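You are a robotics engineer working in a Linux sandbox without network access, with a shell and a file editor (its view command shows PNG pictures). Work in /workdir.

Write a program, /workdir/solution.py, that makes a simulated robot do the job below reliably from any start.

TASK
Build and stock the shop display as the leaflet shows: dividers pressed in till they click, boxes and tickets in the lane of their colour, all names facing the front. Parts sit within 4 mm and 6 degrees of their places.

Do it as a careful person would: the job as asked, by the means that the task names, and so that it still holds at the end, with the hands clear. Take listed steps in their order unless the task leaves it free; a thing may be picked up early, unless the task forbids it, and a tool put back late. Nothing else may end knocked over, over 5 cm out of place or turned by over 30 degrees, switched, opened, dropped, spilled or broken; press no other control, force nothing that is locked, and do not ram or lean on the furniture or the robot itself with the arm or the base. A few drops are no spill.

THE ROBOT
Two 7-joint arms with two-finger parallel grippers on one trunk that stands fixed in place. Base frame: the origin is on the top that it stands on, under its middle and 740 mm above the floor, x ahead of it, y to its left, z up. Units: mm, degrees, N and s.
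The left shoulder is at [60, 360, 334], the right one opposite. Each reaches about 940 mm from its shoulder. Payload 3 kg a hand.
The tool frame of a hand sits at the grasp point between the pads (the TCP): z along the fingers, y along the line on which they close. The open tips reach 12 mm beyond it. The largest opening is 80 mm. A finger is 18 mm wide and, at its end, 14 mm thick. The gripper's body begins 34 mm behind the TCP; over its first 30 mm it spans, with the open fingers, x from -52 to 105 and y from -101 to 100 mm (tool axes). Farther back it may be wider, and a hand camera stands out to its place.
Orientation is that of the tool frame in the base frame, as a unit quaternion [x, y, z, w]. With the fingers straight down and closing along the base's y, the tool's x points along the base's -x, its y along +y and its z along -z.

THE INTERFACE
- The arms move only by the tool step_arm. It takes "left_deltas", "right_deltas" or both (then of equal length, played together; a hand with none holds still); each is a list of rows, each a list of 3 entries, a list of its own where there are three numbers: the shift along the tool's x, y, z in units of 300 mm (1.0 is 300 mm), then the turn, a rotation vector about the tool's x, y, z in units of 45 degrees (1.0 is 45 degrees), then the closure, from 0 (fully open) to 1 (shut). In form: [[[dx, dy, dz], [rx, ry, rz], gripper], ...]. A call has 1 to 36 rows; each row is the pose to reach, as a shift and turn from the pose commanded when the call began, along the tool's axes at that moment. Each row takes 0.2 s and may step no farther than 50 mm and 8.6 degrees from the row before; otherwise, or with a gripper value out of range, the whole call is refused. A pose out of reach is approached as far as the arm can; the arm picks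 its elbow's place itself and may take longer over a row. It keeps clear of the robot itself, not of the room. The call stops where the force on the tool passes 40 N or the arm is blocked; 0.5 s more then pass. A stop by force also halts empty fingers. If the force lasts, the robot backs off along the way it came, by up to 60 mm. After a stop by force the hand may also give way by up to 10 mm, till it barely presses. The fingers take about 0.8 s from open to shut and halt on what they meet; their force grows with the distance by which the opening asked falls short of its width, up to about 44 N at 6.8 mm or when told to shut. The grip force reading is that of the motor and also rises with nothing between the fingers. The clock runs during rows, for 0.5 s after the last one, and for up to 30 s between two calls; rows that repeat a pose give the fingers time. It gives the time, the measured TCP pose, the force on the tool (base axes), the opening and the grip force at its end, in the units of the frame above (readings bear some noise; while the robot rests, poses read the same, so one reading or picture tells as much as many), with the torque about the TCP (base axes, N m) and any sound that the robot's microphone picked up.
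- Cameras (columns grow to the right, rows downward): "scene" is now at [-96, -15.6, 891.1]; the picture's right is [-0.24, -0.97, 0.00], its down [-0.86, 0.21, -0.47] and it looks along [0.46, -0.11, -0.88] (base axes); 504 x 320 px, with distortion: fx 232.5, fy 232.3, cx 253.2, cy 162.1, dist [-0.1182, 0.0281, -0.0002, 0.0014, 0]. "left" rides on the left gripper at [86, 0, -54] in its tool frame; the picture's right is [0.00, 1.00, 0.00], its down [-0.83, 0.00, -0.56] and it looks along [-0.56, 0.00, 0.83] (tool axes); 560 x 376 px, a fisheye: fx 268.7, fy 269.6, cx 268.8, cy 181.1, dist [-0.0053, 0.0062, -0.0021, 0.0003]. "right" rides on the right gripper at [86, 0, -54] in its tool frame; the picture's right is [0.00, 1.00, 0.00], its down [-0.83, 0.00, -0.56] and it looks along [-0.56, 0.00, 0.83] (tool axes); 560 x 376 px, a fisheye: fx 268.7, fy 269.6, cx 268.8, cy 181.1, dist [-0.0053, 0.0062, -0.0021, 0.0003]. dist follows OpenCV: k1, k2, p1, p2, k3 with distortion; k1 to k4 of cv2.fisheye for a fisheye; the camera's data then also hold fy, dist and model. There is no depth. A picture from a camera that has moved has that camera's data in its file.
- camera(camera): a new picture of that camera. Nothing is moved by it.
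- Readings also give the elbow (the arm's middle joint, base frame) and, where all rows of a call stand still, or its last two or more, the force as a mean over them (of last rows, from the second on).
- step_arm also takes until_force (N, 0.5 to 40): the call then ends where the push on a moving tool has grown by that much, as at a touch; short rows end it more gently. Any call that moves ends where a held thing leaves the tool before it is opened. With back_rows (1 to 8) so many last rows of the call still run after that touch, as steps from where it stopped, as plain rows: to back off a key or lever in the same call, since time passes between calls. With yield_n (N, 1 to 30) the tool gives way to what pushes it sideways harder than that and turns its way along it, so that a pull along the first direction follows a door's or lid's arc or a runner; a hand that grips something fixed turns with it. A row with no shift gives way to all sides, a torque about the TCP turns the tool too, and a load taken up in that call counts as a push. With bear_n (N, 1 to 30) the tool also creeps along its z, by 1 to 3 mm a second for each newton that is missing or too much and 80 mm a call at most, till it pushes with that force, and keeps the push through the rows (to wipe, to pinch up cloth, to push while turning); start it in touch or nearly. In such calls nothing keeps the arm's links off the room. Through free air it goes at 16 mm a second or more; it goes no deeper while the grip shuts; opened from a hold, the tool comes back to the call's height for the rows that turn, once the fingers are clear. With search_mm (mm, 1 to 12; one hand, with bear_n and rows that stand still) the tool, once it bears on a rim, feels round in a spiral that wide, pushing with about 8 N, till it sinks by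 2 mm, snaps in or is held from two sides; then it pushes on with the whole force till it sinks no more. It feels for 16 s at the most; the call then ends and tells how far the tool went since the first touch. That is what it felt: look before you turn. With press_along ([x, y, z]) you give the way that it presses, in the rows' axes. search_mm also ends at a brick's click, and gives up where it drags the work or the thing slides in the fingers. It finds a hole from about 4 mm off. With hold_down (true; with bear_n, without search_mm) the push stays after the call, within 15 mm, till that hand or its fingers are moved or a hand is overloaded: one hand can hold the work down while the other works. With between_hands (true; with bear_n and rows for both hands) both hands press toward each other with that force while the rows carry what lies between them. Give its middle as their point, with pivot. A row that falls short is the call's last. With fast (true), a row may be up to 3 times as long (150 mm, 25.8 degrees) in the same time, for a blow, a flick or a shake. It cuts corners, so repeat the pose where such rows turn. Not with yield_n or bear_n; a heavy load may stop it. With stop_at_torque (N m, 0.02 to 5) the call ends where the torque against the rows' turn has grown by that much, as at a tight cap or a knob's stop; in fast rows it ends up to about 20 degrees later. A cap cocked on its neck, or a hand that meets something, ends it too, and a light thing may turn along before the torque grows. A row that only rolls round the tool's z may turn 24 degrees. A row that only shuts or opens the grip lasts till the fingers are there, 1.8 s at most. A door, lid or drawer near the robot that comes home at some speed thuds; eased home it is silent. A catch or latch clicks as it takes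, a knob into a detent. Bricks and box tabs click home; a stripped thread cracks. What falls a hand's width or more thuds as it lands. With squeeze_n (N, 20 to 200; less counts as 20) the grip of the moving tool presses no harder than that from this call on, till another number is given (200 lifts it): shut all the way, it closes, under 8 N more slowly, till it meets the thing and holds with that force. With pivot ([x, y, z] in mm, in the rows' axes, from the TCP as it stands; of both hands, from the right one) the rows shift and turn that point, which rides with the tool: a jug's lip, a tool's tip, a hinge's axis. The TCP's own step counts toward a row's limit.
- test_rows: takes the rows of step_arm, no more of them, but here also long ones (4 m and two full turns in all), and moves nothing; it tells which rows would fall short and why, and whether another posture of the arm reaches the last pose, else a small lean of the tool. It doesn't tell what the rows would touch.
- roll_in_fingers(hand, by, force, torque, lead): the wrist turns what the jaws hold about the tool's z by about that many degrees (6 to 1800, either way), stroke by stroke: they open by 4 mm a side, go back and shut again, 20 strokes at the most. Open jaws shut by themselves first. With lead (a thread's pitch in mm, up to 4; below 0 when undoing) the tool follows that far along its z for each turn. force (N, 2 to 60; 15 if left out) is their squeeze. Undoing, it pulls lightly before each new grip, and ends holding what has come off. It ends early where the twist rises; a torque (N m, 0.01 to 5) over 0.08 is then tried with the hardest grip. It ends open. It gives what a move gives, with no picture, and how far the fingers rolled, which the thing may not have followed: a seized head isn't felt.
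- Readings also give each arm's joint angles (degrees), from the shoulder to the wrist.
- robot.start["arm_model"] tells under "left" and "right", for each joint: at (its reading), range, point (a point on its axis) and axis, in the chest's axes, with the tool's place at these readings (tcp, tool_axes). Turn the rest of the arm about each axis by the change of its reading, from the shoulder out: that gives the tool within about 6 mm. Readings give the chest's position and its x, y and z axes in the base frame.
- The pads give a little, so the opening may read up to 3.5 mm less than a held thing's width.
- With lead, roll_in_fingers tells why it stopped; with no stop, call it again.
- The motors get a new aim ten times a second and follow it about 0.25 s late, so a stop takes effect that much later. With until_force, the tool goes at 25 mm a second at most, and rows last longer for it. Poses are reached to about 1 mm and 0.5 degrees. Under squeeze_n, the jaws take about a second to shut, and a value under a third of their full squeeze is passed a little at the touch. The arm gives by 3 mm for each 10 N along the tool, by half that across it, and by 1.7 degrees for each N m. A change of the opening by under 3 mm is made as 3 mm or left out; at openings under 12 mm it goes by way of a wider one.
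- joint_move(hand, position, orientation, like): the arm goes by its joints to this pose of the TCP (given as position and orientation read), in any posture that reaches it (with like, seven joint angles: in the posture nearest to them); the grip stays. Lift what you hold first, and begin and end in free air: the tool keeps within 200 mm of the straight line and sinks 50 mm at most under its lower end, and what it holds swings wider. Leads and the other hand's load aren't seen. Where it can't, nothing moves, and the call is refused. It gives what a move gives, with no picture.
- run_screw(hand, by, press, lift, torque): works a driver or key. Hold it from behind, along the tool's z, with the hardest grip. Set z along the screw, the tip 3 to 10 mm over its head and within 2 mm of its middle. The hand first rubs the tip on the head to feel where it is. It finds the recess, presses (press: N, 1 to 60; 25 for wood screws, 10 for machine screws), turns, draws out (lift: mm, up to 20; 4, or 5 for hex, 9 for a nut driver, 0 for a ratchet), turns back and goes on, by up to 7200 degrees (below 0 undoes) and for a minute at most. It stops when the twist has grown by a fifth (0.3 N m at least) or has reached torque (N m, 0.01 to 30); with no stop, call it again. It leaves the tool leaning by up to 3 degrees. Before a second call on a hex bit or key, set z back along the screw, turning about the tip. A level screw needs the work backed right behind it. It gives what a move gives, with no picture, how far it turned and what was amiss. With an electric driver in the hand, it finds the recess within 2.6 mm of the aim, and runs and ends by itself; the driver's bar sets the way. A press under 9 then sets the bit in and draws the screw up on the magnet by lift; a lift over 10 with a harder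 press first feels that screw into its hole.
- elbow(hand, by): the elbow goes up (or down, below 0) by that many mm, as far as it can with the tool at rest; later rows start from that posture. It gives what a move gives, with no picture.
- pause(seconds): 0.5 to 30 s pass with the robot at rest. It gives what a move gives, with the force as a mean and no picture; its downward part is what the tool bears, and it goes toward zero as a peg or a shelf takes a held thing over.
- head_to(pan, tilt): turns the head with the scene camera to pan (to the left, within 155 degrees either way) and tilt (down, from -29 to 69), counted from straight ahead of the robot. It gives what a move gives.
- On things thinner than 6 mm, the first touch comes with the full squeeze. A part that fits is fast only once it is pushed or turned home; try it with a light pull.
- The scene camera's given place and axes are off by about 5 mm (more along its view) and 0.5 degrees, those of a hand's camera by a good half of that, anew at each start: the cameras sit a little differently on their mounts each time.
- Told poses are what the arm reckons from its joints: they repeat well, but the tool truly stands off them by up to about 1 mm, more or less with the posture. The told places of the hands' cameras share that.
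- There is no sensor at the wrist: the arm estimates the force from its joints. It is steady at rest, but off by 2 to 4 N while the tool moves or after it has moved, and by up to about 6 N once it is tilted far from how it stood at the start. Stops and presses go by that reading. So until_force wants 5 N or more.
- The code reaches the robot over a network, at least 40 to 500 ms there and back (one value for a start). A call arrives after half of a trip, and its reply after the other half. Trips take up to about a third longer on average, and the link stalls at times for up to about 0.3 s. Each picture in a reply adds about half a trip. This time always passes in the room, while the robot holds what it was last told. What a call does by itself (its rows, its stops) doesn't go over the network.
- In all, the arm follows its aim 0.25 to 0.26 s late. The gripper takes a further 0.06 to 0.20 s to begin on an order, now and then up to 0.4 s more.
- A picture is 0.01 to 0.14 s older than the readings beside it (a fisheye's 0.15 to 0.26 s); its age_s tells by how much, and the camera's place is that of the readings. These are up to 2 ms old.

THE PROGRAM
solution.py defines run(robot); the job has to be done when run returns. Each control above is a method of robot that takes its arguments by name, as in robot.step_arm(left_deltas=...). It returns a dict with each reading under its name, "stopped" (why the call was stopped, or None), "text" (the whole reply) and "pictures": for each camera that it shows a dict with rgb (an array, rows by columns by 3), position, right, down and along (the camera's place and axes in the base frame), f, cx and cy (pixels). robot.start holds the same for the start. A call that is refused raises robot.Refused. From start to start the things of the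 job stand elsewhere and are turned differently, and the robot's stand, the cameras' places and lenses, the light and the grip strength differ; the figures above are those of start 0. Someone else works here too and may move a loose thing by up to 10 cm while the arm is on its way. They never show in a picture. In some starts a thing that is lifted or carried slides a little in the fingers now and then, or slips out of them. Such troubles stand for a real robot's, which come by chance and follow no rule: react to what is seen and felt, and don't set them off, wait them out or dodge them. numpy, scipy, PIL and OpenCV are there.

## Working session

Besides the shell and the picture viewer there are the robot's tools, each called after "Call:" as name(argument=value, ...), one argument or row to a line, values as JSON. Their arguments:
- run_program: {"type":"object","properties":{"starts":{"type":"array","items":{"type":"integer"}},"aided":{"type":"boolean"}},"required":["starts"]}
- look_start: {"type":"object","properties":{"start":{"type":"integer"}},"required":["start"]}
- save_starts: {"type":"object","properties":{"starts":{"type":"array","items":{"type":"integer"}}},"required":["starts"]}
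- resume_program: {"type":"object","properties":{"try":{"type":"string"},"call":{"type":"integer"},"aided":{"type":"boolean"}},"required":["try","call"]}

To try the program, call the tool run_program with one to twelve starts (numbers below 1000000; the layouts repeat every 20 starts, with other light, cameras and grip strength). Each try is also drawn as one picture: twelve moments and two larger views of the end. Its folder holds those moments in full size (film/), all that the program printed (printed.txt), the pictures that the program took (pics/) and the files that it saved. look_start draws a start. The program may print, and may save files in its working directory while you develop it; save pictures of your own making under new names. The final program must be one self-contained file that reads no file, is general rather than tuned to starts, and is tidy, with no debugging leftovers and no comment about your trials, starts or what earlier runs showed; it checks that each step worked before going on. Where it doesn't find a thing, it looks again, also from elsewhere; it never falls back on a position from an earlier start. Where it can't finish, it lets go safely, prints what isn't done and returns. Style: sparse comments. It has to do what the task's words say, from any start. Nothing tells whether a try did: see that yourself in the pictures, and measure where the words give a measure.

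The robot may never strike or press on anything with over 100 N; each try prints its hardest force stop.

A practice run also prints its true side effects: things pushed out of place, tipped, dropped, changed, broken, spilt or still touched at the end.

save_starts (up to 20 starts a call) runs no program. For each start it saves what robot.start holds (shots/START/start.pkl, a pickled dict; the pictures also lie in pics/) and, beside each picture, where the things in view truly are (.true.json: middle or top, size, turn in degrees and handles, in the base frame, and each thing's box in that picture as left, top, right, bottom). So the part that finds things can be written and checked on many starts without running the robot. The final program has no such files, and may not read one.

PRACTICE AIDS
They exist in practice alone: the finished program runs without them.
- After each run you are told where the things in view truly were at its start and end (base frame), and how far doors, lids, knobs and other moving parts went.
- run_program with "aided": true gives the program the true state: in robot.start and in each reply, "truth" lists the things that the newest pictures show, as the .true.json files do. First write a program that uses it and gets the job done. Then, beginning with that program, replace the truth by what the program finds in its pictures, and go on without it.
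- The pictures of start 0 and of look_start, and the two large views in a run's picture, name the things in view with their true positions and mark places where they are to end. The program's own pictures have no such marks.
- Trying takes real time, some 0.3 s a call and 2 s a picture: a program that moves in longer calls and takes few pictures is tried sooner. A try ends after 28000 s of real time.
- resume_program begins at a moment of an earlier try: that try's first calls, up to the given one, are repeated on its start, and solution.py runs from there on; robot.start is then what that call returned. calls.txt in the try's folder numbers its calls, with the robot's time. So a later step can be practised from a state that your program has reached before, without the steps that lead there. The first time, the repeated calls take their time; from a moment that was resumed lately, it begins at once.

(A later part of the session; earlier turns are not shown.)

```bash
cd /workdir; sed -n 1,380p src/e_job.py
```

```text
# ---------------------------------------------------------------- the job

# The leaflet's stages. Each step is a kind of part, its colour, and its place on the base.
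STAGES = [[('divider', 'divider', (0, y, 9)) for y in SLOTS],
          [('rail', 'rail', (-42, 0, 9))],
          [('box', c, (-23, y, 21)) for c, y in reversed(LANES.items())],
          [('box', c, (20.3, y, 44.5)) for c, y in reversed(LANES.items())],
          [('panel', 'panel', (42, 0, 9))],
          [('ticket', c, (-45.7, LANES[c], 13)) for c in ('orange', 'teal', 'purple')]]
# Where to look for the kit, from the base: target, heading, pitch and distance of the camera.
SURVEY = {'left': [((20, 240), -130, 55, 290), ((20, 260), -200, 60, 280), ((10, 300), 0, 80, 260),
                   ((10, 190), 20, 70, 260)],
          'right': [((-40, -200), 0, 85, 290), ((0, -320), 0, 75, 300), ((60, -270), 120, 65, 330),
                    ((70, -200), 0, 90, 290)]}
SEARCH = [(-50, 230), (60, 250), (-40, 40), (80, 0), (0, -220), (-180, 120), (0, 380)]
# Parts are aimed toward a chamfer or wall to slide on; a divider lands front first, so its catch takes the push.
BIAS = {'rail': pose(0.7 * X), 'panel': pose(-1.3 * X), 'ticket': pose(1.6 * X, rot(-5.5 * Y)), 'box': np.eye(4),
        'divider': pose(R=rot(-0.9 * Y))}
# Where a part is tried, one place after another, till it goes in.
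ACROSS = [(0, 0), (0, 0), (-0.8, 0), (0.8, 0), (-1.6, 0), (1.6, 0), (0, 1.5), (0, -1.5)]
HOPS = [sign * 0.7 * k for k in range(1, 6) for sign in (1, -1)]
NUDGES = {'rail': ACROSS, 'panel': ACROSS, 'box': [(0, 0), (0, 0), (0, 2), (0, -2)],
          'divider': [(0, 0), (0, 0.9), (0, -0.9), (0, 1.8), (0, -1.8), (1, 0.4), (1, -0.4), (-1, 0.4), (-1, -0.4)],
          'ticket': [(0, 0), (0.8, 0), (-0.8, 0), (0, 1.5), (0, -1.5), (1.6, 0), (-1.6, 0)]}
STAND_NUDGES = {'ticket': [(x, 0) for x in (0, 1.2, -1.2, 2.4, -2.4, 3.6, -3.6)], 'box': [(0, 0)], 'rail': [(0, 0)],
                'divider': [(0, 0), (0, 1.5), (0, -1.5)], 'panel': [(0, 0), (0, 0), (1.5, 0), (-1.5, 0)]}
SQUEEZE = {'box': 20, 'ticket': 20}
# A part that stops less than this above its seat is in: on a stand, and in the display.
SHORT = {'divider': (9, 4.5), 'rail': (25, 9), 'panel': (9, 8), 'box': (25, 21), 'ticket': (7, 2.5)}
LEVER = 40
LONG, DEEP = ('rail', 'panel'), ('divider', 'box', 'panel')


class Job:
    def __init__(self, robot):
        self.robot = robot
        self.left, self.right = self.arms = [Arm(robot, 'left'), Arm(robot, 'right')]
        self.bench = Bench(self.arms)
        self.planner = Planner(self.bench)
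        self.active, self.done = None, []

    def undone(self):
        return [str(Thing(step[0], None, step[1])) for stage in STAGES for step in stage if step not in self.done]

    # Getting about

    def follow(self, arm, goal):
        for path in self.bench.paths(arm, arm.aim, goal, max(arm.opening, arm.asked), arm.load, arm.hold):
            if arm.manages(path[1:-3] + [goal]):
                return arm.play(arm.through(path))
        if self.step_aside(arm):
            return self.follow(arm, goal)
        raise Blocked(f'no free way for the {arm.name} hand')

    def step_aside(self, arm):
        """Frees a hand that cannot rise from where it is; False if there is no need or no way."""
        if arm.manages([shifted(arm.aim, 50 * Z)]):
            return False
        for x, y, z in ((0, 40, 20), (20, 20, 20), (15, 0, 30), (0, 80, 20), (40, 40, 40)):
            aside = shifted(arm.aim, (x, y * arm.side, z))
            room = min(self.bench.room(hand(round(arm.opening)), T, [arm.load]) for T in arm.line(arm.aim, aside, 8))
            if room > 1 and arm.manages([aside, shifted(aside, 80 * Z)]):
                note('aside', x, y, z)
                arm.move(aside)
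                return True
        return False

    def swing(self, arm, goal):
        if np.linalg.norm(arm.aim - goal) > 1:
            if arm.aim[2, 3] < 275:
                try:
                    self.follow(arm, arm.above(arm.aim))
                except Blocked:
                    self.follow(arm, arm.outward(at_height(arm.aim, 300)))
            arm.swing(goal)

    def engage(self, arm, goal=None):
        """One arm works at a time. It turns toward a far goal by its joints: straight moves let the elbow sag."""
        if self.active not in (None, arm):
            self.swing(self.active, self.active.home)
        self.active = arm
        if goal is not None and not arm.load:
            turn = arm.bearing(arm.above(goal)) - arm.bearing(arm.above(arm.aim))
            if arm.sag > 25 or abs(turn) > 30 or arm.bearing(arm.aim) > 120:
                self.swing(arm, arm.above(goal))

    def travel(self, arm, goal):
        self.engage(arm, goal)
        self.follow(arm, goal)

    def look(self, arm):
        view = arm.look()
        if arm.wood is not None:
            self.bench.note_bare(view)
        return view

    def tour(self, arm, wishes):
        """Takes those of the wished views that the arm can get to."""
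        views = []
        for wish in wishes:
            goal = self.bench.vantage(arm, *wish)
            if goal is not None:
                with suppress(Blocked):
                    self.travel(arm, goal)
                    views.append(self.look(arm))
        return views

    # Finding things

    def find_base(self):
        for arm in self.arms:
            arm.move(at_height(arm.aim, 320))
            arm.swing(arm.aloft(20 * arm.side))
        for pan, tilt in ((None, None), (0, 62), (25, 55), (-25, 55)):
            if pan is not None:
                self.robot.head_to(pan=pan, tilt=tilt)
            T = spot_base(View(self.robot.camera(camera='scene')['pictures']['scene']))
            if T is not None:
                return self.bench.lay_out(T)
        raise Trouble('the base is not in sight')

    def calibrate(self, arm):
        """Finds the base and the error of the camera's mount together, from three sides."""
        bench = self.bench
        for turn in (0, 20, -20):
            target = bench.base.pose[:3, 3] + 25 * Z
            views = self.tour(arm, [(target, turn - arm.side * yaw, down, 200)
                                    for yaw, down in ((0, 85), (90, 55), (180, 65))])
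            arm.mount_error = np.eye(4)
            base = fit(bench.base, views[:1], [], [9, 9, 0.01, 0.01, 0.01, 4], 3)
            for searches in (2, 0):
                base = fit(base, views, [], [3, 3, 0.5, 0.1, 0.1, 0.7], searches, arm)
            note('calibrate', arm.name, base.pose[:3, 3], base.quality, arm.mount_error[:3, 3])
            if len(views) == 3 and base.quality > 0.6:
                arm.base = base.pose
                bench.lay_out(base.pose)
                ring = carry(base.pose, grid(np.arange(-90, 91, 10), [-125, -115, 115, 125], [0]))
                arm.wood = np.median(np.concatenate(
                    [sample(v.hue, v.project(ring[v.shows(ring, [base])])) for v in views]), 0)[:2]
                for view in views:
                    bench.note_bare(view)
                return views
        raise Trouble('the base cannot be made out')

    def take_stock(self, views, lo, hi, kinds=GRIPS):
        """Checks the known parts against the views, and looks between lo and hi for those that are missing."""
        bench = self.bench
        for thing in [t for t in bench.things if not t.placed]:
            if ((thing.middle > lo) & (thing.middle < hi))[:2].all():
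                seen = fit(thing, views, bench.others(thing), looseness(thing) / 2)
                if seen.absent:
                    note('gone', str(thing))
                    bench.things.remove(thing)
                elif seen.seen > 100 and seen.quality > 0.65 and np.linalg.norm(seen.middle - thing.middle) > 4:
                    note('shifted', str(thing), seen.middle - thing.middle, seen.quality, truth(thing), truth(seen))
                    thing.pose = seen.pose
        for part in KIT:
            if bench.missing(*part) and part[0] in kinds:
                furniture = bench.fixed + bench.furniture[:1]
                for thing in detect(*part, views, bench.others(), furniture, lo, hi, bench.missing(*part)):
                    thing.handled = part in bench.touched
                    misses = sum(np.linalg.norm(thing.middle - place) < 15 for place in bench.phantoms)
                    if thing.quality > 0.8 or misses < (1 if thing.quality < 0.6 else 3):
                        bench.things.append(thing)
        for thing in bench.things:
            if thing.kind in PRINT and not thing.placed and thing.plain < 0.25:
                thing.plain = read_print(thing, views, bench.others(thing))
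            bench.note_holder(thing)
        note('stock', [(str(t), t.middle.round(), round(heading(t.pose)), round(t.quality, 2), round(t.plain, 2)) for t in bench.things if not t.placed and ((t.middle > lo) & (t.middle < hi))[:2].all()])

    def is_gone(self, thing, views):
        return fit(thing, views, self.bench.others(thing), looseness(thing) / 2).absent

    def survey(self, arm, views, kinds):
        centre = self.bench.base.pose
        wishes = [(carry(centre, (*at, 20)), *how) for at, *how in SURVEY[arm.name]]
        views = views + self.tour(arm, wishes)
        corners = carry(centre, grid([-170, 210], [-110 * arm.side, 470 * arm.side], [0]))
        self.take_stock(views, corners.min(0), corners.max(0), kinds)

    def nearer_arm(self, point):
        return self.left if point[1] > self.bench.base.middle[1] + 90 else self.right

    def study(self, thing, arm=None):
        """Close views of a thing's two faces."""
        across = thing.pose[:3, 1 if thing.kind != 'divider' or not thing.upright else 0]
        yaw = np.degrees(np.arctan2(-across[0], across[1]))
        return self.tour(arm or self.nearer_arm(thing.middle),
                         [(thing.middle, yaw + turn, down, 170) for turn, down in ((15, 55), (165, 55), (-60, 70))])

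    def find_front(self, thing):
        views, others = self.study(thing), self.bench.others(thing)
        seen = settle(thing, views, others)
        if views and thing.handled and seen.quality < 0.8:
            around = self.bench.fixed + self.bench.furniture[:1], thing.middle - 70, thing.middle + 70
            for other in detect(thing.kind, thing.colour, views, others, *around, 1):
                if other.quality > seen.quality + 0.1:
                    seen, thing.plain = other, 0
        if thing.kind in PRINT:
            seen.plain = read_print(seen, views, others)
        note('front', str(thing), thing.plain, seen.plain, seen.quality, rotvec(seen.pose @ inv(thing.pose)), truth(seen))
        if seen.plain < min(thing.plain, 0.25):
            seen = fit(thing, views, others, looseness(thing), 2)
        if seen.quality > 0.4:
            thing.pose, thing.shape, thing.plain = seen.pose, seen.shape, max(seen.plain, thing.plain)
        thing.studied = True

    def look_around(self, point, distance=240):
        """Takes stock near a point, from three sides."""
        arm = self.nearer_arm(point)
        target = np.r_[point[:2], 30]
        middle = arm.split(pose(target, DOWN))
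        views = self.tour(arm, [(target, middle[1] - middle[2] + turn, down, distance)
                                for turn, down in ((-110, 65), (0, 75), (110, 65))])
        if views:
            self.take_stock(views, target - 170, target + 170)
        return views

    def track_base(self, arm):
        """Finds the base again, in case it has been pushed."""
        bench = self.bench
        views = self.tour(arm, [(bench.base.middle, -arm.side * yaw, 60, 200) for yaw in (0, 90, 180)])
        base = fit(bench.base.at(arm.base), views, bench.things, [6, 6, 0.01, 0.01, 0.01, 3], 3)
        note('track', base.pose[:3, 3] - arm.base[:3, 3], rotvec(base.pose @ inv(arm.base)), base.quality, base.seen)
        if base.quality > 0.55:
            bench.move_base(base.pose @ inv(arm.base))

    def get_ready(self):
        self.find_base()
        self.bench.barred = [Thing('unseen', self.bench.base.pose)]
        for arm, kinds in ((self.left, ('box', 'ticket')), (self.right, GRIPS)):
            self.survey(arm, self.calibrate(arm)[:1], kinds)
        self.bench.barred = []
        for part in KIT:
            self.search(*part, 2)

    def search(self, kind, colour, count=None):
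        """Looks over the board, place by place, while such a part is missing."""
        side = 1 if kind in ('box', 'ticket') else -1
        for x, y in SEARCH[:count]:
            if self.bench.missing(kind, colour):
                self.look_around(carry(self.bench.frame, (x, side * y, 0)), 220)

    def in_pocket(self, colour, goal):
        """The pose of the ticket that stands in or on that pocket, read from the front; None if there is none."""
        for arm in self.arms:
            ticket = Thing('ticket', arm.base @ inv(self.bench.base.pose) @ goal, colour)
            for view in self.tour(arm, [(ticket.middle, 0, 45, 170)]):
                shift = face_shift(ticket, view)
                note('pocket', colour, arm.name, shift, truth(ticket))
                if shift:
                    return goal @ pose(shift)
        return None

    def find(self, kind, colour, goal):
        if kind == 'ticket' and (kind, colour) in self.bench.touched:
            ticket, *_ = self.bench.loose(kind, colour) + [Thing(kind, goal, colour)]
            unsure = ticket.distance(goal[:3, 3]) < 25 and not ticket.studied
            if unsure and (T := self.in_pocket(colour, goal)) is not None:
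                ticket.pose, ticket.plain, ticket.handled, ticket.studied = T, 1, True, True
                if ticket not in self.bench.things:
                    self.bench.things.append(ticket)
        self.search(kind, colour, 3 if self.bench.loose(kind, colour) else None)
        found = self.bench.loose(kind, colour)
        if not found:
            raise Trouble('it is nowhere to be seen')
        for thing in found:
            if not thing.studied and (thing.plain < 0.25 or thing.handled):
                self.find_front(thing)
        return found

    # Handling

    def workable(self, move):
        """Whether there is a way for the move that the arm can follow."""
        arm, grip = move.arm, move.grip
        start, end = move.taking(move.start), move.target @ grip.pose
        high, lifted = arm.outward(raised(start, 55)), shifted(start, Z * (22 + LEVER * bool(move.askew)))
        self.engage(arm, high)
        if not grip.width:
            return arm.manages([high, start, end])
        if not arm.manages([high, start]):
            return False
        hover = end if move.handed else shifted(end, Z * HOVER[move.thing.kind])
        paths = self.bench.paths(arm, lifted, hover, grip.width, move.thing, grip.pose)
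        return any(arm.manages([high, lifted, *path[1:-3], hover, end, arm.outward(raised(end, 55))])
                   for path in islice(paths, 8))

    def next_plan(self, things, goal):
        things = sorted(things, key=lambda t: (not t.upright, np.linalg.norm(t.middle - goal[:3, 3])))
        for plan in self.planner.plans(things, goal):
            if all(self.workable(move) for move in reversed(plan)):
                return plan[:1 + [move.handed for move in plan].index(False)]
        raise Trouble('no hand can get at it')

    def approach(self, move):
        """Brings the hand over a thing, and checks that it and its neighbours are where they were."""
        arm, thing, bench = move.arm, move.thing, self.bench
        arm.asked = move.opening
        for _ in range(3):
            tool = move.taking(thing.pose)
            depth = max(thing.heights[1] - tool[2, 3], 0)
            self.travel(arm, arm.outward(raised(tool, depth + 38)))
            views = [self.look(arm)]
            seen = fit(thing, views, bench.others(thing), looseness(thing) / 2)
            note('pick', str(thing), arm.name, move.grip.pose[:3, 3], move.askew, rotvec(tool @ inv(pose(R=DOWN))).round(), 'moved', seen.middle - thing.middle, rotvec(seen.pose @ inv(thing.pose)), round(seen.quality, 2), round(seen.seen), truth(seen))
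            if seen.quality < 0.45:
                seen = fit(thing, views + self.study(thing, arm), bench.others(thing), looseness(thing), 2)
                if seen.quality < 0.45:
                    bench.things.remove(thing)
                    bench.phantoms.append(thing.middle)
                    raise Trouble(f'the {thing} is not where it was')
                self.travel(arm, arm.outward(raised(move.taking(seen.pose), depth + 38)))
            shift = np.linalg.norm(seen.middle - thing.middle)
            thing.pose = seen.pose
            bench.note_holder(thing)
            if shift < 4:
                break
        if thing.kind == 'rail' and thing.upright:
            self.check_pockets(thing, views)
        for other in bench.others(thing, bench.base):
            if not other.placed and other.distance(thing.middle) < 150 and self.is_gone(other, views):
                over = arm.aim
                if self.is_gone(other, self.study(other, arm)):
                    bench.things.remove(other)
                    raise Trouble(f'the {other} is not where it was')
                self.travel(arm, over)
        arm.move(raised(move.taking(thing.pose), depth + 18))

    def check_pockets(self, rail, views):
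        """Which side the rail's pockets are on shows best from straight above."""
        seen = settle(rail, views, self.bench.others(rail))
        note('pockets', seen.plain, round(angle(seen.pose[:3, 0], rail.pose[:3, 0])))
        if seen.plain > 0.2:
            rail.plain = max(rail.plain, seen.plain)
            if angle(seen.pose[:3, 0], rail.pose[:3, 0]) > 90:
                rail.pose = seen.pose
                raise Trouble('the rail is the other way round')

    def sweep(self, move):
        arm, thing = move.arm, move.thing
        way, tool = (move.target - move.start)[:3, 3], move.taking(thing.pose)
        self.planner.swept.append((thing.middle, way))
        thing.handled = True
        self.bench.touched.add((thing.kind, thing.colour))
        for goal in (tool, tool, shifted(tool, way), shifted(tool, way)):
            if arm.tool[2, 3] < tool[2, 3] + 2 or goal is tool:
                arm.move(goal, step=3, until_force=8, touching=True)
            note('sweep', str(thing), way, arm.tool[:3, 3], arm.force, truth(thing))
        back = shifted(arm.aim, -3 * unit(way))
        thing.pose = laid_flat(thing.at(shifted(thing.pose, (back - tool)[:3, 3] * (1, 1, 0))), True).pose
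        arm.move(back, arm.outward(raised(back, 60)), step=15, touching=True)
        self.look_around(thing.middle, 190)

    def grasp(self, move):
        arm, thing, grip = move.arm, move.thing, move.grip
        tool = backed(move.taking(thing.pose), -grip.sink)
        for _ in range(2):
            arm.move(tool, step=1.5 if grip.sink else 35, until_force=9, touching=True)
            if np.linalg.norm((arm.tool - tool)[:3, 3]) < 2.5:
                break
        else:
            raise Trouble(f'the fingers met something beside the {thing}')
        off = inv(move.taking(thing.pose)) @ arm.tool
        thing.handled = True
        self.bench.touched.add((thing.kind, thing.colour))
        if move.askew:
            arm.grip(0, squeeze_n=20)
            note('askew', arm.opening, arm.force, truth(thing))
            arm.move(shifted(arm.aim, Z * LEVER), step=5, touching=True)
        arm.grip(0, squeeze_n=SQUEEZE.get(thing.kind, 200))
        note('grasp', str(thing), arm.name, grip.width, arm.opening, arm.force, truth(thing))
        if not max(grip.width - 4.5, 1.5) < arm.opening < grip.width + 3:
            if arm.opening < 1.5:
                self.bench.things.remove(thing)
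                self.bench.phantoms.append(thing.middle)
            arm.grip(move.opening)
            raise Trouble(f'the fingers missed the {thing}')
```

```bash
cd /workdir; sed -n 381,720p src/e_job.py
```

```text
        # The pads square the part up and centre it.
        arm.hold = grip.pose @ pose(off[:3, 3] * (1, 0, 1), rot(Y * rotvec(off)[1]))
        arm.load, arm.width, arm.origin, arm.heard = thing, arm.opening, None, ''
        thing.shape, thing.studied = SHAPES[thing.kind], False

    def bring(self, arm, T):
        """Lifts the load and carries it to T."""
        arm.move(shifted(arm.aim, Z * 22), step=10)
        self.travel(arm, T @ arm.hold)
        if not arm.holds():
            raise Trouble(f'the {arm.load} slipped out')
        arm.load.pose = arm.tool @ inv(arm.hold)

    def hand_over(self, giving, taking):
        giver, taker, thing, bench = giving.arm, taking.arm, giving.thing, self.bench
        self.bring(giver, giving.target)
        bench.barred = [Thing('hand', giver.tool, shape=hand(round(giver.opening)))]
        self.active, taker.asked = taker, taking.opening
        try:
            self.travel(taker, backed(thing.pose @ taking.grip.pose, 55))
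            views, others = [self.look(taker)], bench.others(thing) + bench.barred
            seen = fit(thing, views, others, twists_about(thing.shape.middle, np.eye(3), [1.5] * 6))
            note('pass', str(thing), taker.name, taking.grip.pose[:3, 3], seen.middle - thing.middle, rotvec(seen.pose @ inv(thing.pose)), round(seen.quality, 2), round(seen.seen), truth(seen), truth(thing))
            if seen.quality > 0.5:
                thing.pose = seen.pose
                if thing.kind == 'ticket' and thing.plain < 0.25:
                    thing.plain = read_print(seen, views, others)
                    turn = inv(thing.pose) @ seen.pose
                    if not np.allclose(turn, np.eye(4)):
                        giver.hold, giver.origin = inv(turn) @ giver.hold, None
                        raise Trouble(f'the {thing} is the other way round')
            taker.move(backed(thing.pose @ taking.grip.pose, 35))
            self.grasp(taking)
        finally:
            spare, self.active = (giver, taker) if taker.load else (taker, giver)
            bench.barred, spare.load = [], None
            spare.grip(min(spare.opening + 14, 80))
            away = backed(spare.aim, 70)
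            spare.move(away, spare.outward(at_height(away, max(away[2, 3], 280))), step=20, touching=True)
            spare.swing(spare.home)

    def check_hold(self, arm, view, short):
        """Measures how a long load sits in the fingers, and whether one that stopped short had only slid down."""
        if not arm.holds():
            raise Trouble(f'the {arm.load} slipped out')
        load, others = arm.load, self.bench.others(arm.load)
        load.pose = arm.tool @ inv(arm.hold)
        note('held', str(load), truth(load))
        freedom = twists_about(arm.hold[:3, 3], arm.hold[:3, :3], [1.5, 0.3, 1.2, 0.3, 2, 0.3])
        seen = fit(load, [view], others, freedom)
        slid = fit(load.at(shifted(load.pose, -Z * short)), [view], others, freedom)
        note('hold', str(load), *[((t.middle - load.middle).round(1).tolist(), rotvec(t.pose @ inv(load.pose)).round().tolist(), round(t.quality, 2), round(t.evidence)) for t in (seen, slid)])
        if 0 < short < 26 and load.kind in DEEP and slid.quality > max(seen.quality + 0.15, 0.6):
            load.pose = slid.pose
        elif load.kind in LONG and seen.quality > 0.5 or load.kind == 'box' and short and seen.quality > 0.7:
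            load.pose = seen.pose
        arm.hold = inv(load.pose) @ arm.tool

    def sight(self, arm, view, target):
        """The target, corrected by where this view shows the base."""
        bench = self.bench
        base = fit(bench.base.at(arm.base), [view], bench.things, [0.7, 0.7, 0.5, 0.1, 0.1, 0.2], 0)
        note('base', base.pose[:3, 3] - arm.base[:3, 3], rotvec(base.pose), round(base.quality, 2), round(base.seen))
        if base.seen > 120 and base.quality < 0.3:
            raise Misfit('the base has moved')
        return base.pose @ inv(bench.base.pose) @ target

    def put(self, arm, target, final):
        kind = arm.load.kind
        self.bring(arm, shifted(target, Z * HOVER[kind]))
        short, stops, snapping = 0, [], final and kind == 'divider'
        for nudge in NUDGES[kind] if final else STAND_NUDGES[kind]:
            view = self.look(arm)
            self.check_hold(arm, view, short)
            seat = self.sight(arm, view, target) @ BIAS[kind] if final else target
            short = self.lower(arm, seat @ pose((*nudge, 0)), final, HOVER[kind])
            if final and kind in LONG:
                short = self.find_notches(arm, seat @ pose((*nudge, 0)), short)
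            clicked = snapping and short < 26 and self.press(arm, 22)
            stops.append(short)
            # In its holder, a divider that has slid down in the fingers stops equally high wherever it is tried.
            level = kind == 'divider' and not final and len(stops) > 2 and np.ptp(stops) < 1.5 and short < 12
            if clicked or level or short < SHORT[kind][final]:
                break
            arm.move(shifted(arm.aim, Z * (target[2, 3] + HOVER[kind] - (arm.aim @ inv(arm.hold))[2, 3])), step=12)
        else:
            if kind == 'rail':
                arm.load.plain = 0
            raise Misfit(f'the {arm.load} does not go in')
        self.let_go(arm, seat)
        if snapping and not clicked:
            self.press_divider(arm, seat)
        if final and kind == 'ticket':
            self.straighten(seat @ inv(BIAS[kind]))

    def find_notches(self, arm, seat, short):
        """Hops a rail or panel that stands in the dividers' slots sideways, till its notches drop over them."""
        for side in HOPS:
            if not SHORT[arm.load.kind][1] <= short < 18:
                break
            note('hop', side)
            arm.move(shifted(arm.aim, 4 * Z), touching=True)
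            short = self.lower(arm, seat @ pose(side * Y), True, short + 4)
        return short

    def lower(self, arm, seat, final, height):
        """Feels the load down from that height, and tells how far above its seat it stops."""
        kind, tool = arm.load.kind, seat @ arm.hold
        hanging = kind == 'ticket' and final
        if hanging:
            ahead = shifted(tool, -4 * seat[:3, 0])
            arm.move(shifted(ahead, Z * height))
            arm.move(shifted(ahead, Z * 9), until_force=8)
        arm.move(shifted(tool, Z * (9 if hanging else 18 if kind == 'ticket' else height)), touching=hanging)
        for _ in range(4):
            before = arm.tool[2, 3]
            touched = arm.move(shifted(tool, -Z * (0 if hanging else 5)), step=1.2 if kind == 'ticket' else 35,
                               until_force=6 if kind == 'ticket' else 7, touching=True)
            short = arm.tool[2, 3] - tool[2, 3]
            note('lower', kind, touched, round(short, 1), arm.force, arm.heard)
            if short < min(SHORT[kind][final], 6) or before - arm.tool[2, 3] < 3 or 'snap' in arm.heard:
                break
        return short

    def press(self, arm, force):
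        """Pushes down harder and harder until something clicks."""
        for _ in range(14):
            if 'snap' in arm.heard or 'click' in arm.heard or arm.force[2] > force:
                break
            arm.move(shifted(arm.aim, -Z * (2 if arm.force[2] < 26 else 1)), touching=True)
            note('press', arm.tool[2, 3], arm.force, arm.heard)
        return 'snap' in arm.heard or 'click' in arm.heard

    def press_divider(self, arm, seat):
        """Presses on the middle of the divider's top edge with the shut fingertips."""
        R = arm.aim[:3, :3]
        tip = fingertip(R, seat[:3, :3] @ (0.34, 0, -1))
        arm.grip(0)
        for x in (0, -8, 8):
            tool = pose(carry(seat, (x, 0, 55 + 0.34 * x)) - tip, R)
            arm.move(shifted(tool, 25 * Z))
            arm.move(shifted(tool, -3 * Z), until_force=7)
            clicked = self.press(arm, 34)
            arm.move(arm.outward(shifted(tool, 45 * Z)), step=15)
            if clicked:
                return
        raise Trouble('the divider does not click')

    def straighten(self, seat):
        """Tips a ticket that has dropped into its pocket back against the rail, with the shut fingertips."""
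        back = seat[:3, 0]
        ways = [(arm, seat[:3, :3] @ grip.pose[:3, :3]) for arm in self.arms for grip in GRIPS['ticket'] if grip.drop]
        ways.sort(key=lambda way: np.linalg.norm(way[1] - way[0].aim[:3, :3]) + 3 * (way[0] is not self.active))
        for arm, R in ways:
            tool = pose(carry(seat, (-0.8, 0, 26)) - fingertip(R, back), R)
            ahead = shifted(tool, -9 * back)
            if arm.reaches(ahead) and self.bench.room(hand(0), ahead) > 1:
                with suppress(Blocked):
                    self.travel(arm, shifted(ahead, 25 * Z))
                    arm.grip(0)
                    arm.move(ahead, step=10)
                    arm.move(tool, ahead, shifted(ahead, 40 * Z), step=4, touching=True)
                    return
        note('NOT STRAIGHTENED')

    def let_go(self, arm, rest=None):
        if arm.force[2] > 4:
            arm.move(shifted(arm.aim, Z * min(arm.force[2] / 3.3 - 0.5, 8)), touching=True)
        arm.load.pose = arm.tool @ inv(arm.hold) if rest is None else rest
        gap, arm.load = 5.5 if arm.load.kind == 'ticket' else 10, None
        with suppress(Trouble):
            arm.grip(max(arm.width + gap, 14))
        arm.move(raised(arm.aim, 25), arm.outward(raised(arm.aim, 55)), step=15, touching=True)

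    def slide(self, arm, target):
        """Slides the panel along its holder, upright; where a notch catches, it tries a little to one side."""
        start = arm.load.pose
        way = (target - start)[:3, 3] * (1, 1, 0)
        end, foot = shifted(arm.aim, way), carry(start, 7 * Z)
        origin = twist(np.r_[1.5 * Z, rotvec(self.bench.frame @ inv(start))], foot) @ arm.aim
        for side, yaw in ((0, 0), (2, 0), (-2, 0), (0, 1), (0, -1), (4, 0), (-4, 0), (1.5, 1.5), (-1.5, -1.5), (0, 0)):
            line = shifted(origin, side * start[:3, 0]) @ pose(R=rot(origin[2, :3] * yaw))
            done = (arm.tool - line)[:3, 3] @ unit(way)
            arm.move(shifted(line, unit(way) * max(done - 5, 0)), touching=True)
            if not arm.move(shifted(line, way), until_force=9, touching=True):
                arm.move(end, touching=True)
                return self.let_go(arm)
            note('slide caught', side, arm.tool[:3, 3])
        self.let_go(arm)
        raise Trouble('the panel does not slide')

    def confirm(self, thing, goal, views=None):
        """Checks that a part sits at its goal; before saying no, it looks more closely."""
        seen, others = thing.at(goal), self.bench.others(thing)
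        if thing.kind != 'ticket':
            views = views or [self.look(self.active)]
            seen = refit(thing, goal, views, others)
            note('confirm', str(thing), seen.middle - thing.at(goal).middle, rotvec(seen.pose @ inv(goal)), round(seen.quality, 2), round(seen.seen), truth(seen))
            if seen.quality < 0.35 or not seen.sits_at(goal):
                seen = refit(thing, goal, views + self.study(thing), others)
                note('closer', str(thing), seen.middle - thing.at(goal).middle, rotvec(seen.pose @ inv(goal)), round(seen.quality, 2), round(seen.seen), truth(seen))
        elif (T := self.in_pocket(thing.colour, goal)) is not None:
            seen.pose, seen.quality, thing.studied = T, 1, True
        thing.placed = seen.quality >= 0.35 and seen.sits_at(goal)
        thing.pose = goal if thing.placed else seen.pose
        if seen.quality < 0.35:
            self.bench.things.remove(thing)
        if not thing.placed:
            raise Misfit(f'the {thing} does not sit right')

    def advance(self, plan, kind, goal):
        """Carries out a plan; True if that puts a part in its place."""
        arm, thing = plan[-1].arm, plan[-1].thing
        self.approach(plan[0])
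        if not plan[0].grip.width:
            self.sweep(plan[0])
            return False
        self.grasp(plan[0])
        plan[0].arm.origin = thing.pose if thing.upright or thing.flat else None
        if thing.kind != kind:
            self.slide(arm, plan[0].target)
            self.find_front(thing)
            return False
        for giving, taking in pairwise(plan):
            self.hand_over(giving, taking)
        self.put(arm, plan[-1].target, plan[-1].final)
        if plan[-1].final:
            self.confirm(thing, goal)
        else:
            thing.handled = False
        return plan[-1].final

    def complete(self, stage):
        """Does the steps of a stage. One that gives trouble waits till the others have made room."""
        failures, tries, doubts = Counter(), Counter(), {step: Counter() for step in stage}
        while steps := [step for step in stage if step not in self.done]:
            step = min(steps, key=lambda s: failures[s] + 2 * all(not t.upright for t in self.bench.loose(*s[:2])))
            kind, colour, place = step
            goal, plan, self.planner.doubts = self.bench.base.pose @ pose(place), [], doubts[step]
            tries[step] += 1
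            if failures[step] >= 7 or tries[step] > 14:
                raise Trouble(f'too many attempts with the {Thing(kind, None, colour)} failed')
            note('STEP', step, tries[step])
            try:
                things = self.find(kind, colour, goal)
                home = next((t for t in things if t.sits_at(goal) and kind != 'divider'), None)
                if home:
                    home.pose = goal
                    if kind == 'ticket':
                        self.straighten(goal)
                    home.placed = True
                else:
                    plan = self.next_plan(things, goal)
                if home or self.advance(plan, kind, goal):
                    self.done.append(step)
            except Trouble as trouble:
                note('TROUBLE', trouble)
                print(f'Trouble with the {Thing(kind, None, colour)}: {trouble}.')
                failures[step] += 1 if plan else 2
                for move in plan:
                    doubts[step][move.arm, move.grip] += 1 if isinstance(trouble, Blocked) else 0.5
                with suppress(Trouble):
                    self.empty_hand()
                if isinstance(trouble, Misfit):
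                    with suppress(Trouble):
                        self.track_base(self.active)
                suspects = [move.thing for move in plan] + self.bench.loose(kind, colour) + [self.bench.base]
                with suppress(Trouble):
                    self.look_around(suspects[0].middle)

    def inspect(self):
        """Looks the display over, and strikes off the steps whose parts have been knocked out of place since."""
        bench, arm = self.bench, self.active
        views = self.tour(arm, [(bench.base.middle + 25 * Z, -arm.side * yaw, 60, 190) for yaw in (0, 90, 180)])
        note('inspect')
        for step in [step for step in self.done if step[0] in PRINT]:
            goal = bench.base.pose @ pose(step[2])
            thing = min(bench.things, key=lambda t: np.linalg.norm((t.pose - goal)[:3, 3]))
            try:
                self.confirm(thing, goal, views)
            except Misfit as trouble:
                print(f'On inspection, {trouble}.')
                self.done.remove(step)

    def empty_hand(self):
        """Sets down what is still held, back in its place or on a bare spot, and lifts the hand."""
        arm, thing = self.active, self.active.load
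        arm.play([arm.aim], touching=True)
        if thing and arm.holds() and arm.origin is not None:
            with suppress(Trouble):
                self.put(arm, arm.origin, False)
        if arm.load and arm.holds():
            self.set_down(arm)
        if arm.load:
            thing.pose, arm.load = arm.tool @ inv(arm.hold), None
            self.bench.things.remove(thing)
        arm.move(arm.outward(raised(arm.aim, 50)), step=15, touching=True)

    def set_down(self, arm):
        thing, bench = arm.load, self.bench
        rest = laid_flat(thing.at(pose(R=DOWN) @ inv(arm.hold) if arm.origin is None else arm.origin))
        stance = shifted(rest.pose, -rest.middle * (1, 1, 0) - Z * rest.heights[0])
        for spot in bench.spots(thing, arm.tool[:3, 3], (35, 12)):
            tool = spot @ stance @ arm.hold
            if arm.reaches(tool) and bench.hand_room(thing, tool, round(arm.width) + 10) > 0:
                with suppress(Trouble):
                    self.bring(arm, shifted(spot @ stance, 40 * Z))
                break
        if arm.holds():
            arm.move(at_height(arm.aim, 12), until_force=7, touching=True)
            self.let_go(arm)


def run(robot):
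    job = Job(robot)
    try:
        job.get_ready()
        for _ in range(3):
            for stage in STAGES:
                job.complete(stage)
            job.inspect()
            if not job.undone():
                break
    except Trouble as trouble:
        print(f'Stopped: {trouble}.')
    print(f'Not done: {", ".join(job.undone())}.' if job.undone() else 'The display is built and stocked.')
    if job.active:
        with suppress(Trouble):
            job.swing(job.active, job.active.home)
```

```bash
cd /workdir; cat src/a_geometry.py src/c_arm.py
```

```text
"""Builds and stocks the shop display: dividers, rail, boxes, back panel, tickets."""
from collections import Counter
from contextlib import suppress
from dataclasses import dataclass, replace
from functools import lru_cache
from itertools import islice, pairwise, product

import cv2
import numpy as np
from scipy.ndimage import binary_fill_holes, gaussian_filter1d
from scipy.spatial.transform import Rotation

X, Y, Z = np.eye(3)
DOWN = np.diag([-1.0, 1.0, -1.0])


class Trouble(Exception):
    """A step did not work; the caller looks again and retries."""


class Blocked(Trouble):
    """The arm cannot get there."""


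class Misfit(Trouble):
    """A part does not fit where the base is thought to be."""


# ---------------------------------------------------------------- geometry

def rot(v):
    return cv2.Rodrigues(np.radians(np.asarray(v, float)))[0]


def rotvec(R):
    return Rotation.from_matrix(R[:3, :3]).as_rotvec(degrees=True)


def pose(t=(0, 0, 0), R=np.eye(3)):
    T = np.eye(4)
    T[:3, :3], T[:3, 3] = R, t
    return T


def inv(T):
    return pose(-T[:3, :3].T @ T[:3, 3], T[:3, :3].T)


def carry(T, points):
    return np.asarray(points, float) @ T[:3, :3].T + T[:3, 3]


def shifted(T, d):
    return pose(T[:3, 3] + d, T[:3, :3])


def at_height(T, z):
    return shifted(T, Z * (z - T[2, 3]))


def backed(T, distance):
    return shifted(T, -distance * T[:3, 2])


def raised(tool, distance):
    """The tool, drawn up along the plane of its pads."""
    return shifted(tool, distance * unit(Z - tool[2, 1] * tool[:3, 1]))


def twist(v, about=np.zeros(3)):
    """Shift by v[:3] and turn by v[3:] about a point."""
    R = rot(v[3:])
    return pose(about + v[:3] - R @ about, R)


def unit(v):
    return v / (np.linalg.norm(v, axis=-1, keepdims=True) + 1e-9)


def cross(a, b):
    return np.array([a[1] * b[2] - a[2] * b[1], a[2] * b[0] - a[0] * b[2], a[0] * b[1] - a[1] * b[0]])


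def angle(a, b):
    return np.degrees(np.arccos(np.clip(unit(a) @ unit(b), -1, 1)))


def heading(T):
    return np.degrees(np.arctan2(-T[0, 1], T[1, 1]))


def skew(T, frame):
    """How far T is from standing square to the frame, whichever way round."""
    return (heading(T) - heading(frame) + 90) % 180 - 90


def grid(*axes):
    return np.stack(np.meshgrid(*axes, indexing='ij'), -1).reshape(-1, len(axes))


class Prism:
    """A convex, anticlockwise (x, z) outline drawn out along y."""

    def __init__(self, outline, y0, y1):
        y0, y1 = sorted((y0, y1))
        p = np.array(outline, float)
        n = len(p)
        self.corners = np.array([(x, y, z) for y in (y0, y1) for x, z in p])
        side = np.roll(p, -1, 0) - p
        self.normals = np.r_[unit(np.c_[side[:, 1], np.zeros(n), -side[:, 0]]), [-Y, Y]]
        self.offsets = np.r_[(self.normals[:n] * self.corners[:n]).sum(1), -y0, y1]
        self.edges = [e for i in range(n) for e in (
            (i, (i + 1) % n, i, n), (n + i, n + (i + 1) % n, i, n + 1), (i, n + i, i, (i - 1) % n))]


def block(x0, x1, y0, y1, z0, z1):
    (x0, x1), (z0, z1) = sorted((x0, x1)), sorted((z0, z1))
    return Prism([(x0, z0), (x1, z0), (x1, z1), (x0, z1)], y0, y1)


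def drum(radius, y0, y1, middle=(0, 0)):
    turns = np.arange(16) * np.pi / 8
    return Prism(radius * np.c_[np.cos(turns), np.sin(turns)] + middle, y0, y1)


class Shape:
    """A union of prisms, with sample points on its edges."""

    def __init__(self, prisms, step=None):
        self.prisms = prisms
        corners = np.concatenate([p.corners for p in prisms])
        self.lo, self.hi = corners.min(0), corners.max(0)
        self.middle, self.radius = (self.lo + self.hi) / 2, np.linalg.norm(self.hi - self.lo) / 2
        self.corners = grid(*zip(self.lo, self.hi))
        if step:
            self.sample_edges(step)

    def distance(self, points):
        return np.min([(points @ p.normals.T - p.offsets).max(-1) for p in self.prisms], 0)

    def sample_edges(self, step):
        rows = []
        for p in self.prisms:
            for a, b, f, g in p.edges:
                a, b = p.corners[a], p.corners[b]
                n = max(2, int(np.linalg.norm(b - a) / step))
                rows += [(a + (b - a) * (k + 0.5) / n, unit(b - a), p.normals[f], p.normals[g])
                         for k in range(n)]
        at, along, f, g = np.array(rows).transpose(1, 0, 2)
        t = (np.arange(24) + 0.5) * np.pi / 12
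        ring = np.cos(t)[:, None, None] * f + np.sin(t)[:, None, None] * np.cross(along, f)
        buried = (self.distance(at + 0.2 * ring) < 0).sum(0)
        keep = (buried != 12) & (buried < 24)
        self.at, self.along, self.faces = at[keep], along[keep], np.stack([f, g])[:, keep]
        self.convex = buried[keep] < 12

    def hides(self, eye, points):
        d = points - eye
        near = 1 - 0.4 / np.linalg.norm(d, axis=1)
        hidden = np.zeros(len(points), bool)
        if not (np.linalg.norm(np.cross(unit(d), self.middle - eye), axis=1) < self.radius).any():
            return hidden
        for p in self.prisms:
            rate = d @ p.normals.T + 1e-9
            t = (p.offsets - 0.05 - p.normals @ eye) / rate
            enter = np.where(rate < 0, t, -np.inf).max(1)
            leave = np.where(rate > 0, t, np.inf).min(1)
            hidden |= (enter < leave) & (enter < near) & (leave > 0)
        return hidden


# The kit. A part's x runs to its back, y to the left, z up from its foot.
LANES = {'teal': 54.0, 'orange': 0.0, 'purple': -54.0}
SLOTS = (81.0, 27.0, -27.0, -81.0)
KIT = {('panel', 'panel'): 1, **{('box', c): 2 for c in LANES}, **{('ticket', c): 1 for c in LANES},
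       ('divider', 'divider'): 4, ('rail', 'rail'): 1}
BOARD = 9.0


def notched(height):
    cuts = [-91] + [y + s * 2.5 for y in sorted(SLOTS) for s in (-1, 1)] + [91]
    return [block(-2, 2, -91, 91, 14.3, height)] + [
        block(-2, 2, a, b, 0, 14.3) for a, b in zip(cuts[::2], cuts[1::2])]


def lane(y):
    return [block(-39.2, -6.2, y - 23.6, y + 23.6, 9, 21), block(-6.2, 39.2, y - 24.5, y + 24.5, 9, 44.4),
            block(-6.2, 1.6, y - 21.6, y + 21.6, 44.4, 50)]


BASE = Shape(
    [block(-62, 62, -96, 96, 0, 9)] + [b for y in LANES.values() for b in lane(y)]
    + [block(-39.2, 39.2, s * 84.6, s * 91, 9, 21) for s in (1, -1)]
    + [block(s * 53, s * 58, y - 2.8, y + 2.8, 9, 17) for s in (1, -1) for y in SLOTS], 4)
LABEL = block(-133, -113, -82, 82, -1, 0)
DIVIDER = Shape(
    [Prism([(-39.5, 0), (39.5, 0), (39.5, 60), (34.6, 66), (-35.8, 41.8), (-39.5, 35.5)], -2, 2),
     block(-44.5, -39.5, -2, 2, 0, 14), block(39.5, 44.5, -2, 2, 0, 14),
     block(-52, -44.5, -2, 2, 0, 25.2), block(44.5, 52, -2, 2, 0, 38.5)], 2)
RAIL = Shape(notched(34) + [b for y in LANES.values() for b in (
    block(-9, -6, y - 23.5, y + 23.5, 0, 14), block(-6, -2, y - 23.5, y + 23.5, 0, 3))], 2.5)
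FRAMED_RAIL = Shape(RAIL.prisms + [block(x, x + 3, -95, 95, 0, 4) for x in (-13, 3)]
                    + [block(-10, 3, y, y + 3, 0, 4) for y in (-95, 92)], 2.5)
PANEL = Shape(notched(152), 3)
BOX = Shape([block(-12.75, 12.75, -22.75, 22.75, 0, 71.8)], 2)
TICKET = Shape([block(-1.5, 1.5, -20, 20, 0, 38)], 1.5)
SHAPES = {
    'base': BASE, 'divider': DIVIDER, 'rail': RAIL, 'panel': PANEL, 'box': BOX, 'ticket': TICKET,
    'divider holder': Shape([block(a * 22, a * 38, b * 3, b * 7.4, 0, 14) for a in (1, -1) for b in (1, -1)], 2),
    'ticket holder': Shape([block(a * 2.4, a * 6.5, -18.6, 18.6, 0, 11.7) for a in (1, -1)], 1.5),
    'panel holder': Shape([block(a * 3, a * 8, b * 46, b * 64, 0, 14) for a in (1, -1) for b in (1, -1)], 2),
    # The kit's board and the shop's furniture, seen from the base.
    'board': Shape([block(-140, 140, -400, 400, -9, -1)], 10),
    'furniture': Shape([Prism([(149, -9), (400, -9), (400, 265), (349, 265)], 60, 600),
                        drum(59, -640, -50, (310, 78)), block(243, 380, -75, -5, -9, -4),
                        Prism([(248, -9), (372, -9), (328, 98), (292, 98)], -55, -25),
                        block(-400, 600, -700, -640, -9, 900)], 15),
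    'column': Shape([drum(106, 0, 480)], 40),
    'unseen': Shape([block(-150, 150, 140, 440, 0, 75), block(-150, 150, -440, -140, 0, 70),
                     block(85, 130, -440, -165, 0, 155)], 20),
    'pole': Shape([block(-60, 65, -60, 60, 0, 900)], 20)}

# The hand, in the tool's frame.
BODY = [(-19, 19, 101, -64, -34), (-25, 25, 101, -100, -64), (-52, -19, 25, -82, -42), (74, 105, 16, -86, -47),
        (25, 74, 8, -98, -68), (-45, 45, 45, -220, -100)]
MOUNT = pose((86.2, 0, -54.5), np.array([[0, -0.8269, -0.5624], [1, 0, 0], [0, -0.5624, 0.8269]]))


def fingers(opening, grow=0.0):
    return [block(-x - grow, x + grow, s * (opening / 2 + y0 - grow), s * (opening / 2 + y1 + grow),
                  z0 - grow, z1 + grow)
            for s in (1, -1) for x, y0, y1, z0, z1 in (
                (9, 0, 14, -6, 12), (10, 6, 21, -14, -6), (10.5, 8, 27, -34, -14))]


@lru_cache(None)
def hand(opening):
    body = [block(x0 - 3, x1 + 3, -y - 3, y + 3, z0, z1 + 3) for x0, x1, y, z0, z1 in BODY]
    return Shape(body + fingers(opening), 6)


def hand_turn(yaw, tilt=0.0):
    """Fingers down, turned by yaw; a positive tilt lifts the camera's side."""
    return rot(Z * yaw) @ rot(Y * tilt) @ DOWN


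def fingertip(R, way):
    """From the TCP to the point of the shut fingertips that leads along that way."""
    return R @ (9 * np.clip(20 * R[:, 0] @ way, -1, 1), 0, 12)


def aimed(target, yaw, down, distance):
    """The tool pose whose camera looks at the target."""
    R = hand_turn(yaw, down - 55.8)
    return pose(np.asarray(target) - R @ (distance * MOUNT[:3, 2] + MOUNT[:3, 3]), R)



# ---------------------------------------------------------------- arms

UPPER_ARM, FOREARM, FLANGE = 327, 393, 207


class Arm:
    def __init__(self, robot, name):
        self.robot, self.name = robot, name
        self.side = 1 if name == 'left' else -1
        self.shoulder = np.array([60.0, 360 * self.side, 334])
        self.home = self.aloft(135 if name == 'left' else 0)
        self.limit = -215 if name == 'left' else -360
        self.mount_error, self.wood, self.base = np.eye(4), None, None
        self.load, self.hold, self.width, self.origin = None, None, 0, None
        self.heard = ''
        self.read(robot.start)
        self.aim = self.tool
        self.asked = min(self.opening, 80.0)

    def read(self, reply):
        name = self.name
        self.tool = pose(reply[name + '_position'], Rotation.from_quat(reply[name + '_orientation']).as_matrix())
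        self.force = np.array(reply[name + '_contact_force'])
        self.opening, self.sag = reply[name + '_grip_width'], abs(reply[name + '_joint angles'][2])
        self.heard += ' '.join(line for line in reply['text'].split('\n') if line.startswith('heard'))

    def bearing(self, T):
        x, y, _ = backed(T, FLANGE)[:3, 3] - self.shoulder
        return np.degrees(np.arctan2(y, x))

    def split(self, T):
        """The tool's lean, its turn, and the turn's distance from the middle of the wrist's range."""
        axis = cross(-Z, T[:3, 2])
        lean = unit(axis) * np.degrees(np.arctan2(np.linalg.norm(axis), -T[2, 2]))
        middle = self.bearing(T) - 45 * self.side
        off = (heading(rot(-lean) @ T[:3, :3]) - middle + 180) % 360 - 180
        return lean, middle + off, off

    def stretch(self, T):
        flange = backed(T, FLANGE)[:3, 3] - self.shoulder
        out = unit(flange * (1, 1, 0))
        return np.linalg.norm(flange - 88 * unit(out - (out @ T[:3, 2]) * T[:3, 2]))

    def roll(self, T):
        """How far the last joint is from the middle of its range, with the elbow straight up."""
        flange = backed(T, FLANGE)[:3, 3] - self.shoulder
        hinge = unit(cross(Z, flange))
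        for _ in range(3):
            wrist = flange - 88 * cross(T[:3, 2], hinge)
            far = np.clip(np.linalg.norm(wrist), 100, 715)
            dip = 12 + np.degrees(np.arccos((far ** 2 + FOREARM ** 2 - UPPER_ARM ** 2) / (2 * far * FOREARM)))
            hinge = unit(cross(rot(dip * unit(cross(Z, wrist))) @ wrist, T[:3, 2]))
        rough = self.split(T)[2]
        roll = np.degrees(np.arctan2(-hinge @ T[:3, 0], hinge @ T[:3, 1])) + 45 * self.side
        return max(abs(rough), abs(rough + (roll - rough + 180) % 360 - 180))

    def reaches(self, T):
        return (T[2, 2] < -0.25 and T[1, 3] * self.side > self.limit and 220 < self.stretch(T) < 705
                and self.roll(T) < 155)

    def strain(self, T):
        """Grows toward the end of the wrist's range, with the reach, and near the other arm's column."""
        apart = np.linalg.norm((backed(T, FLANGE)[:3, 3] - self.shoulder * (1, -1, 1))[:2])
        return max(0, self.roll(T) - 125) / 20 + self.stretch(T) / 400 + max(0, 215 - apart) / 10

    def outward(self, T):
        """The pose, moved away from the shoulder if the elbow cannot fold that far."""
        for _ in range(30):
            if self.stretch(T) > 220:
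                break
            T = shifted(T, 6 * unit((T[:3, 3] - self.shoulder) * (1, 1, 0)))
        return T

    def aloft(self, bearing, off=0.0):
        """An upright pose at the shoulder's height, in that direction from it."""
        return pose(self.shoulder + rot(Z * bearing) @ (430, 0, -14), hand_turn(bearing - 45 * self.side + off))

    def above(self, T):
        """The pose aloft that is nearest to T and clear of the wall."""
        bearing = np.clip(self.bearing(T), -60 if self.side > 0 else -20, 60)
        return self.aloft(bearing, np.clip(self.split(T)[2], -140, 140))

    def line(self, A, B, step=35.0, turn=7.5):
        (lean0, yaw0, _), (lean1, yaw1, _) = self.split(A), self.split(B)
        d = B[:3, 3] - A[:3, 3]
        n = int(np.ceil(max(1, np.linalg.norm(d) / step,
                            np.hypot(np.linalg.norm(lean1 - lean0), yaw1 - yaw0) / turn)))
        return [pose(A[:3, 3] + d * t, rot(lean0 + (lean1 - lean0) * t) @ hand_turn(yaw0 + (yaw1 - yaw0) * t))
                for t in np.arange(1, n + 1) / n]

    def through(self, goals, step=35.0, turn=7.5):
        return [T for A, B in pairwise([self.aim, *goals]) for T in self.line(A, B, step, turn)]

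    def rows(self, path):
        back, rows, turn = inv(self.aim), [], np.zeros(3)
        for D in (back @ T for T in path):
            v = rotvec(D)
            turn = min(v, v - 360 * unit(v), key=lambda w: np.linalg.norm(w - turn))
            rows.append([list(D[:3, 3] / 300), list(turn / 45), float(1 - self.asked / 80)])
        return {self.name + '_deltas': rows}

    def manages(self, goals):
        """Asks the robot whether the arm gets through these poses."""
        path = self.through(goals, 200, 45)
        try:
            return 'short' not in self.robot.test_rows(**self.rows(path))['text']
        except self.robot.Refused:
            return False

    def play(self, path, touching=False, **options):
        """Runs through the poses; True if the guard on the force ended the move."""
        while path:
            back = inv(self.aim)
            n = next((k for k, T in enumerate(path[:36]) if np.linalg.norm(rotvec(back @ T)) > 165), 36)
            part, path = path[:n], path[n:]
            try:
                reply = self.robot.step_arm(**self.rows(part), **options)
            except self.robot.Refused as refusal:
                raise Blocked(str(refusal)) from None
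            self.read(reply)
            start, self.aim = self.aim, part[-1]
            miss = self.tool[:3, 3] - self.aim[:3, 3]
            lean = rotvec(self.tool @ inv(self.aim))
            if reply['stopped']:
                self.aim = self.tool
                if 'until_force' in options and 'the force on the tool' in reply['stopped']:
                    return True
                raise (Blocked if 'blocked' in reply['stopped'] else Trouble)(reply['stopped'].split(';')[0])
            if touching:
                if 'out of reach' in reply['text']:
                    self.aim = self.tool
                    break
                continue
            if np.linalg.norm(miss) > 5 or np.linalg.norm(lean) > 3:
                self.aim = self.tool
                raise Blocked(f'the {self.name} arm fell short')
            # Rows count from the commanded pose, which is only known through the readings.
            gain = min(1.0, 0.4 + np.linalg.norm(self.aim[:3, 3] - start[:3, 3]) / 300)
            self.aim = pose(self.aim[:3, 3] + gain * miss, rot(0.3 * lean) @ self.aim[:3, :3])
        return False

    def move(self, *goals, step=35.0, **options):
        return self.play(self.through([T for goal in goals for T in (goal, goal)], step), **options)

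    def swing(self, T):
        """Goes by the joints, into the posture with the elbow straight up."""
        if abs(self.bearing(T) - self.bearing(self.aim)) > 105:
            self.swing(self.aloft((self.bearing(T) + self.bearing(self.aim)) / 2))
        like = [-self.side * self.bearing(T), 0, 0, 140, 0, 45, self.side * self.split(T)[2] - 45]
        for _ in range(3):
            with suppress(self.robot.Refused):
                reply = self.robot.joint_move(hand=self.name, position=list(T[:3, 3]), like=like,
                                              orientation=list(Rotation.from_matrix(T[:3, :3]).as_quat()))
                break
        else:
            raise Blocked(f'the {self.name} arm cannot swing round')
        self.read(reply)
        self.aim = self.tool if reply['stopped'] else T
        if reply['stopped']:
            raise Blocked(reply['stopped'].split(';')[0])

    def grip(self, opening, **options):
        self.asked = opening
        self.play([self.aim] * 2, touching=True, **options)

    def holds(self):
        return self.opening > max(self.width - 4, 1.5)

    def look(self):
        return View(self.robot.camera(camera=self.name)['pictures'][self.name], self)
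```

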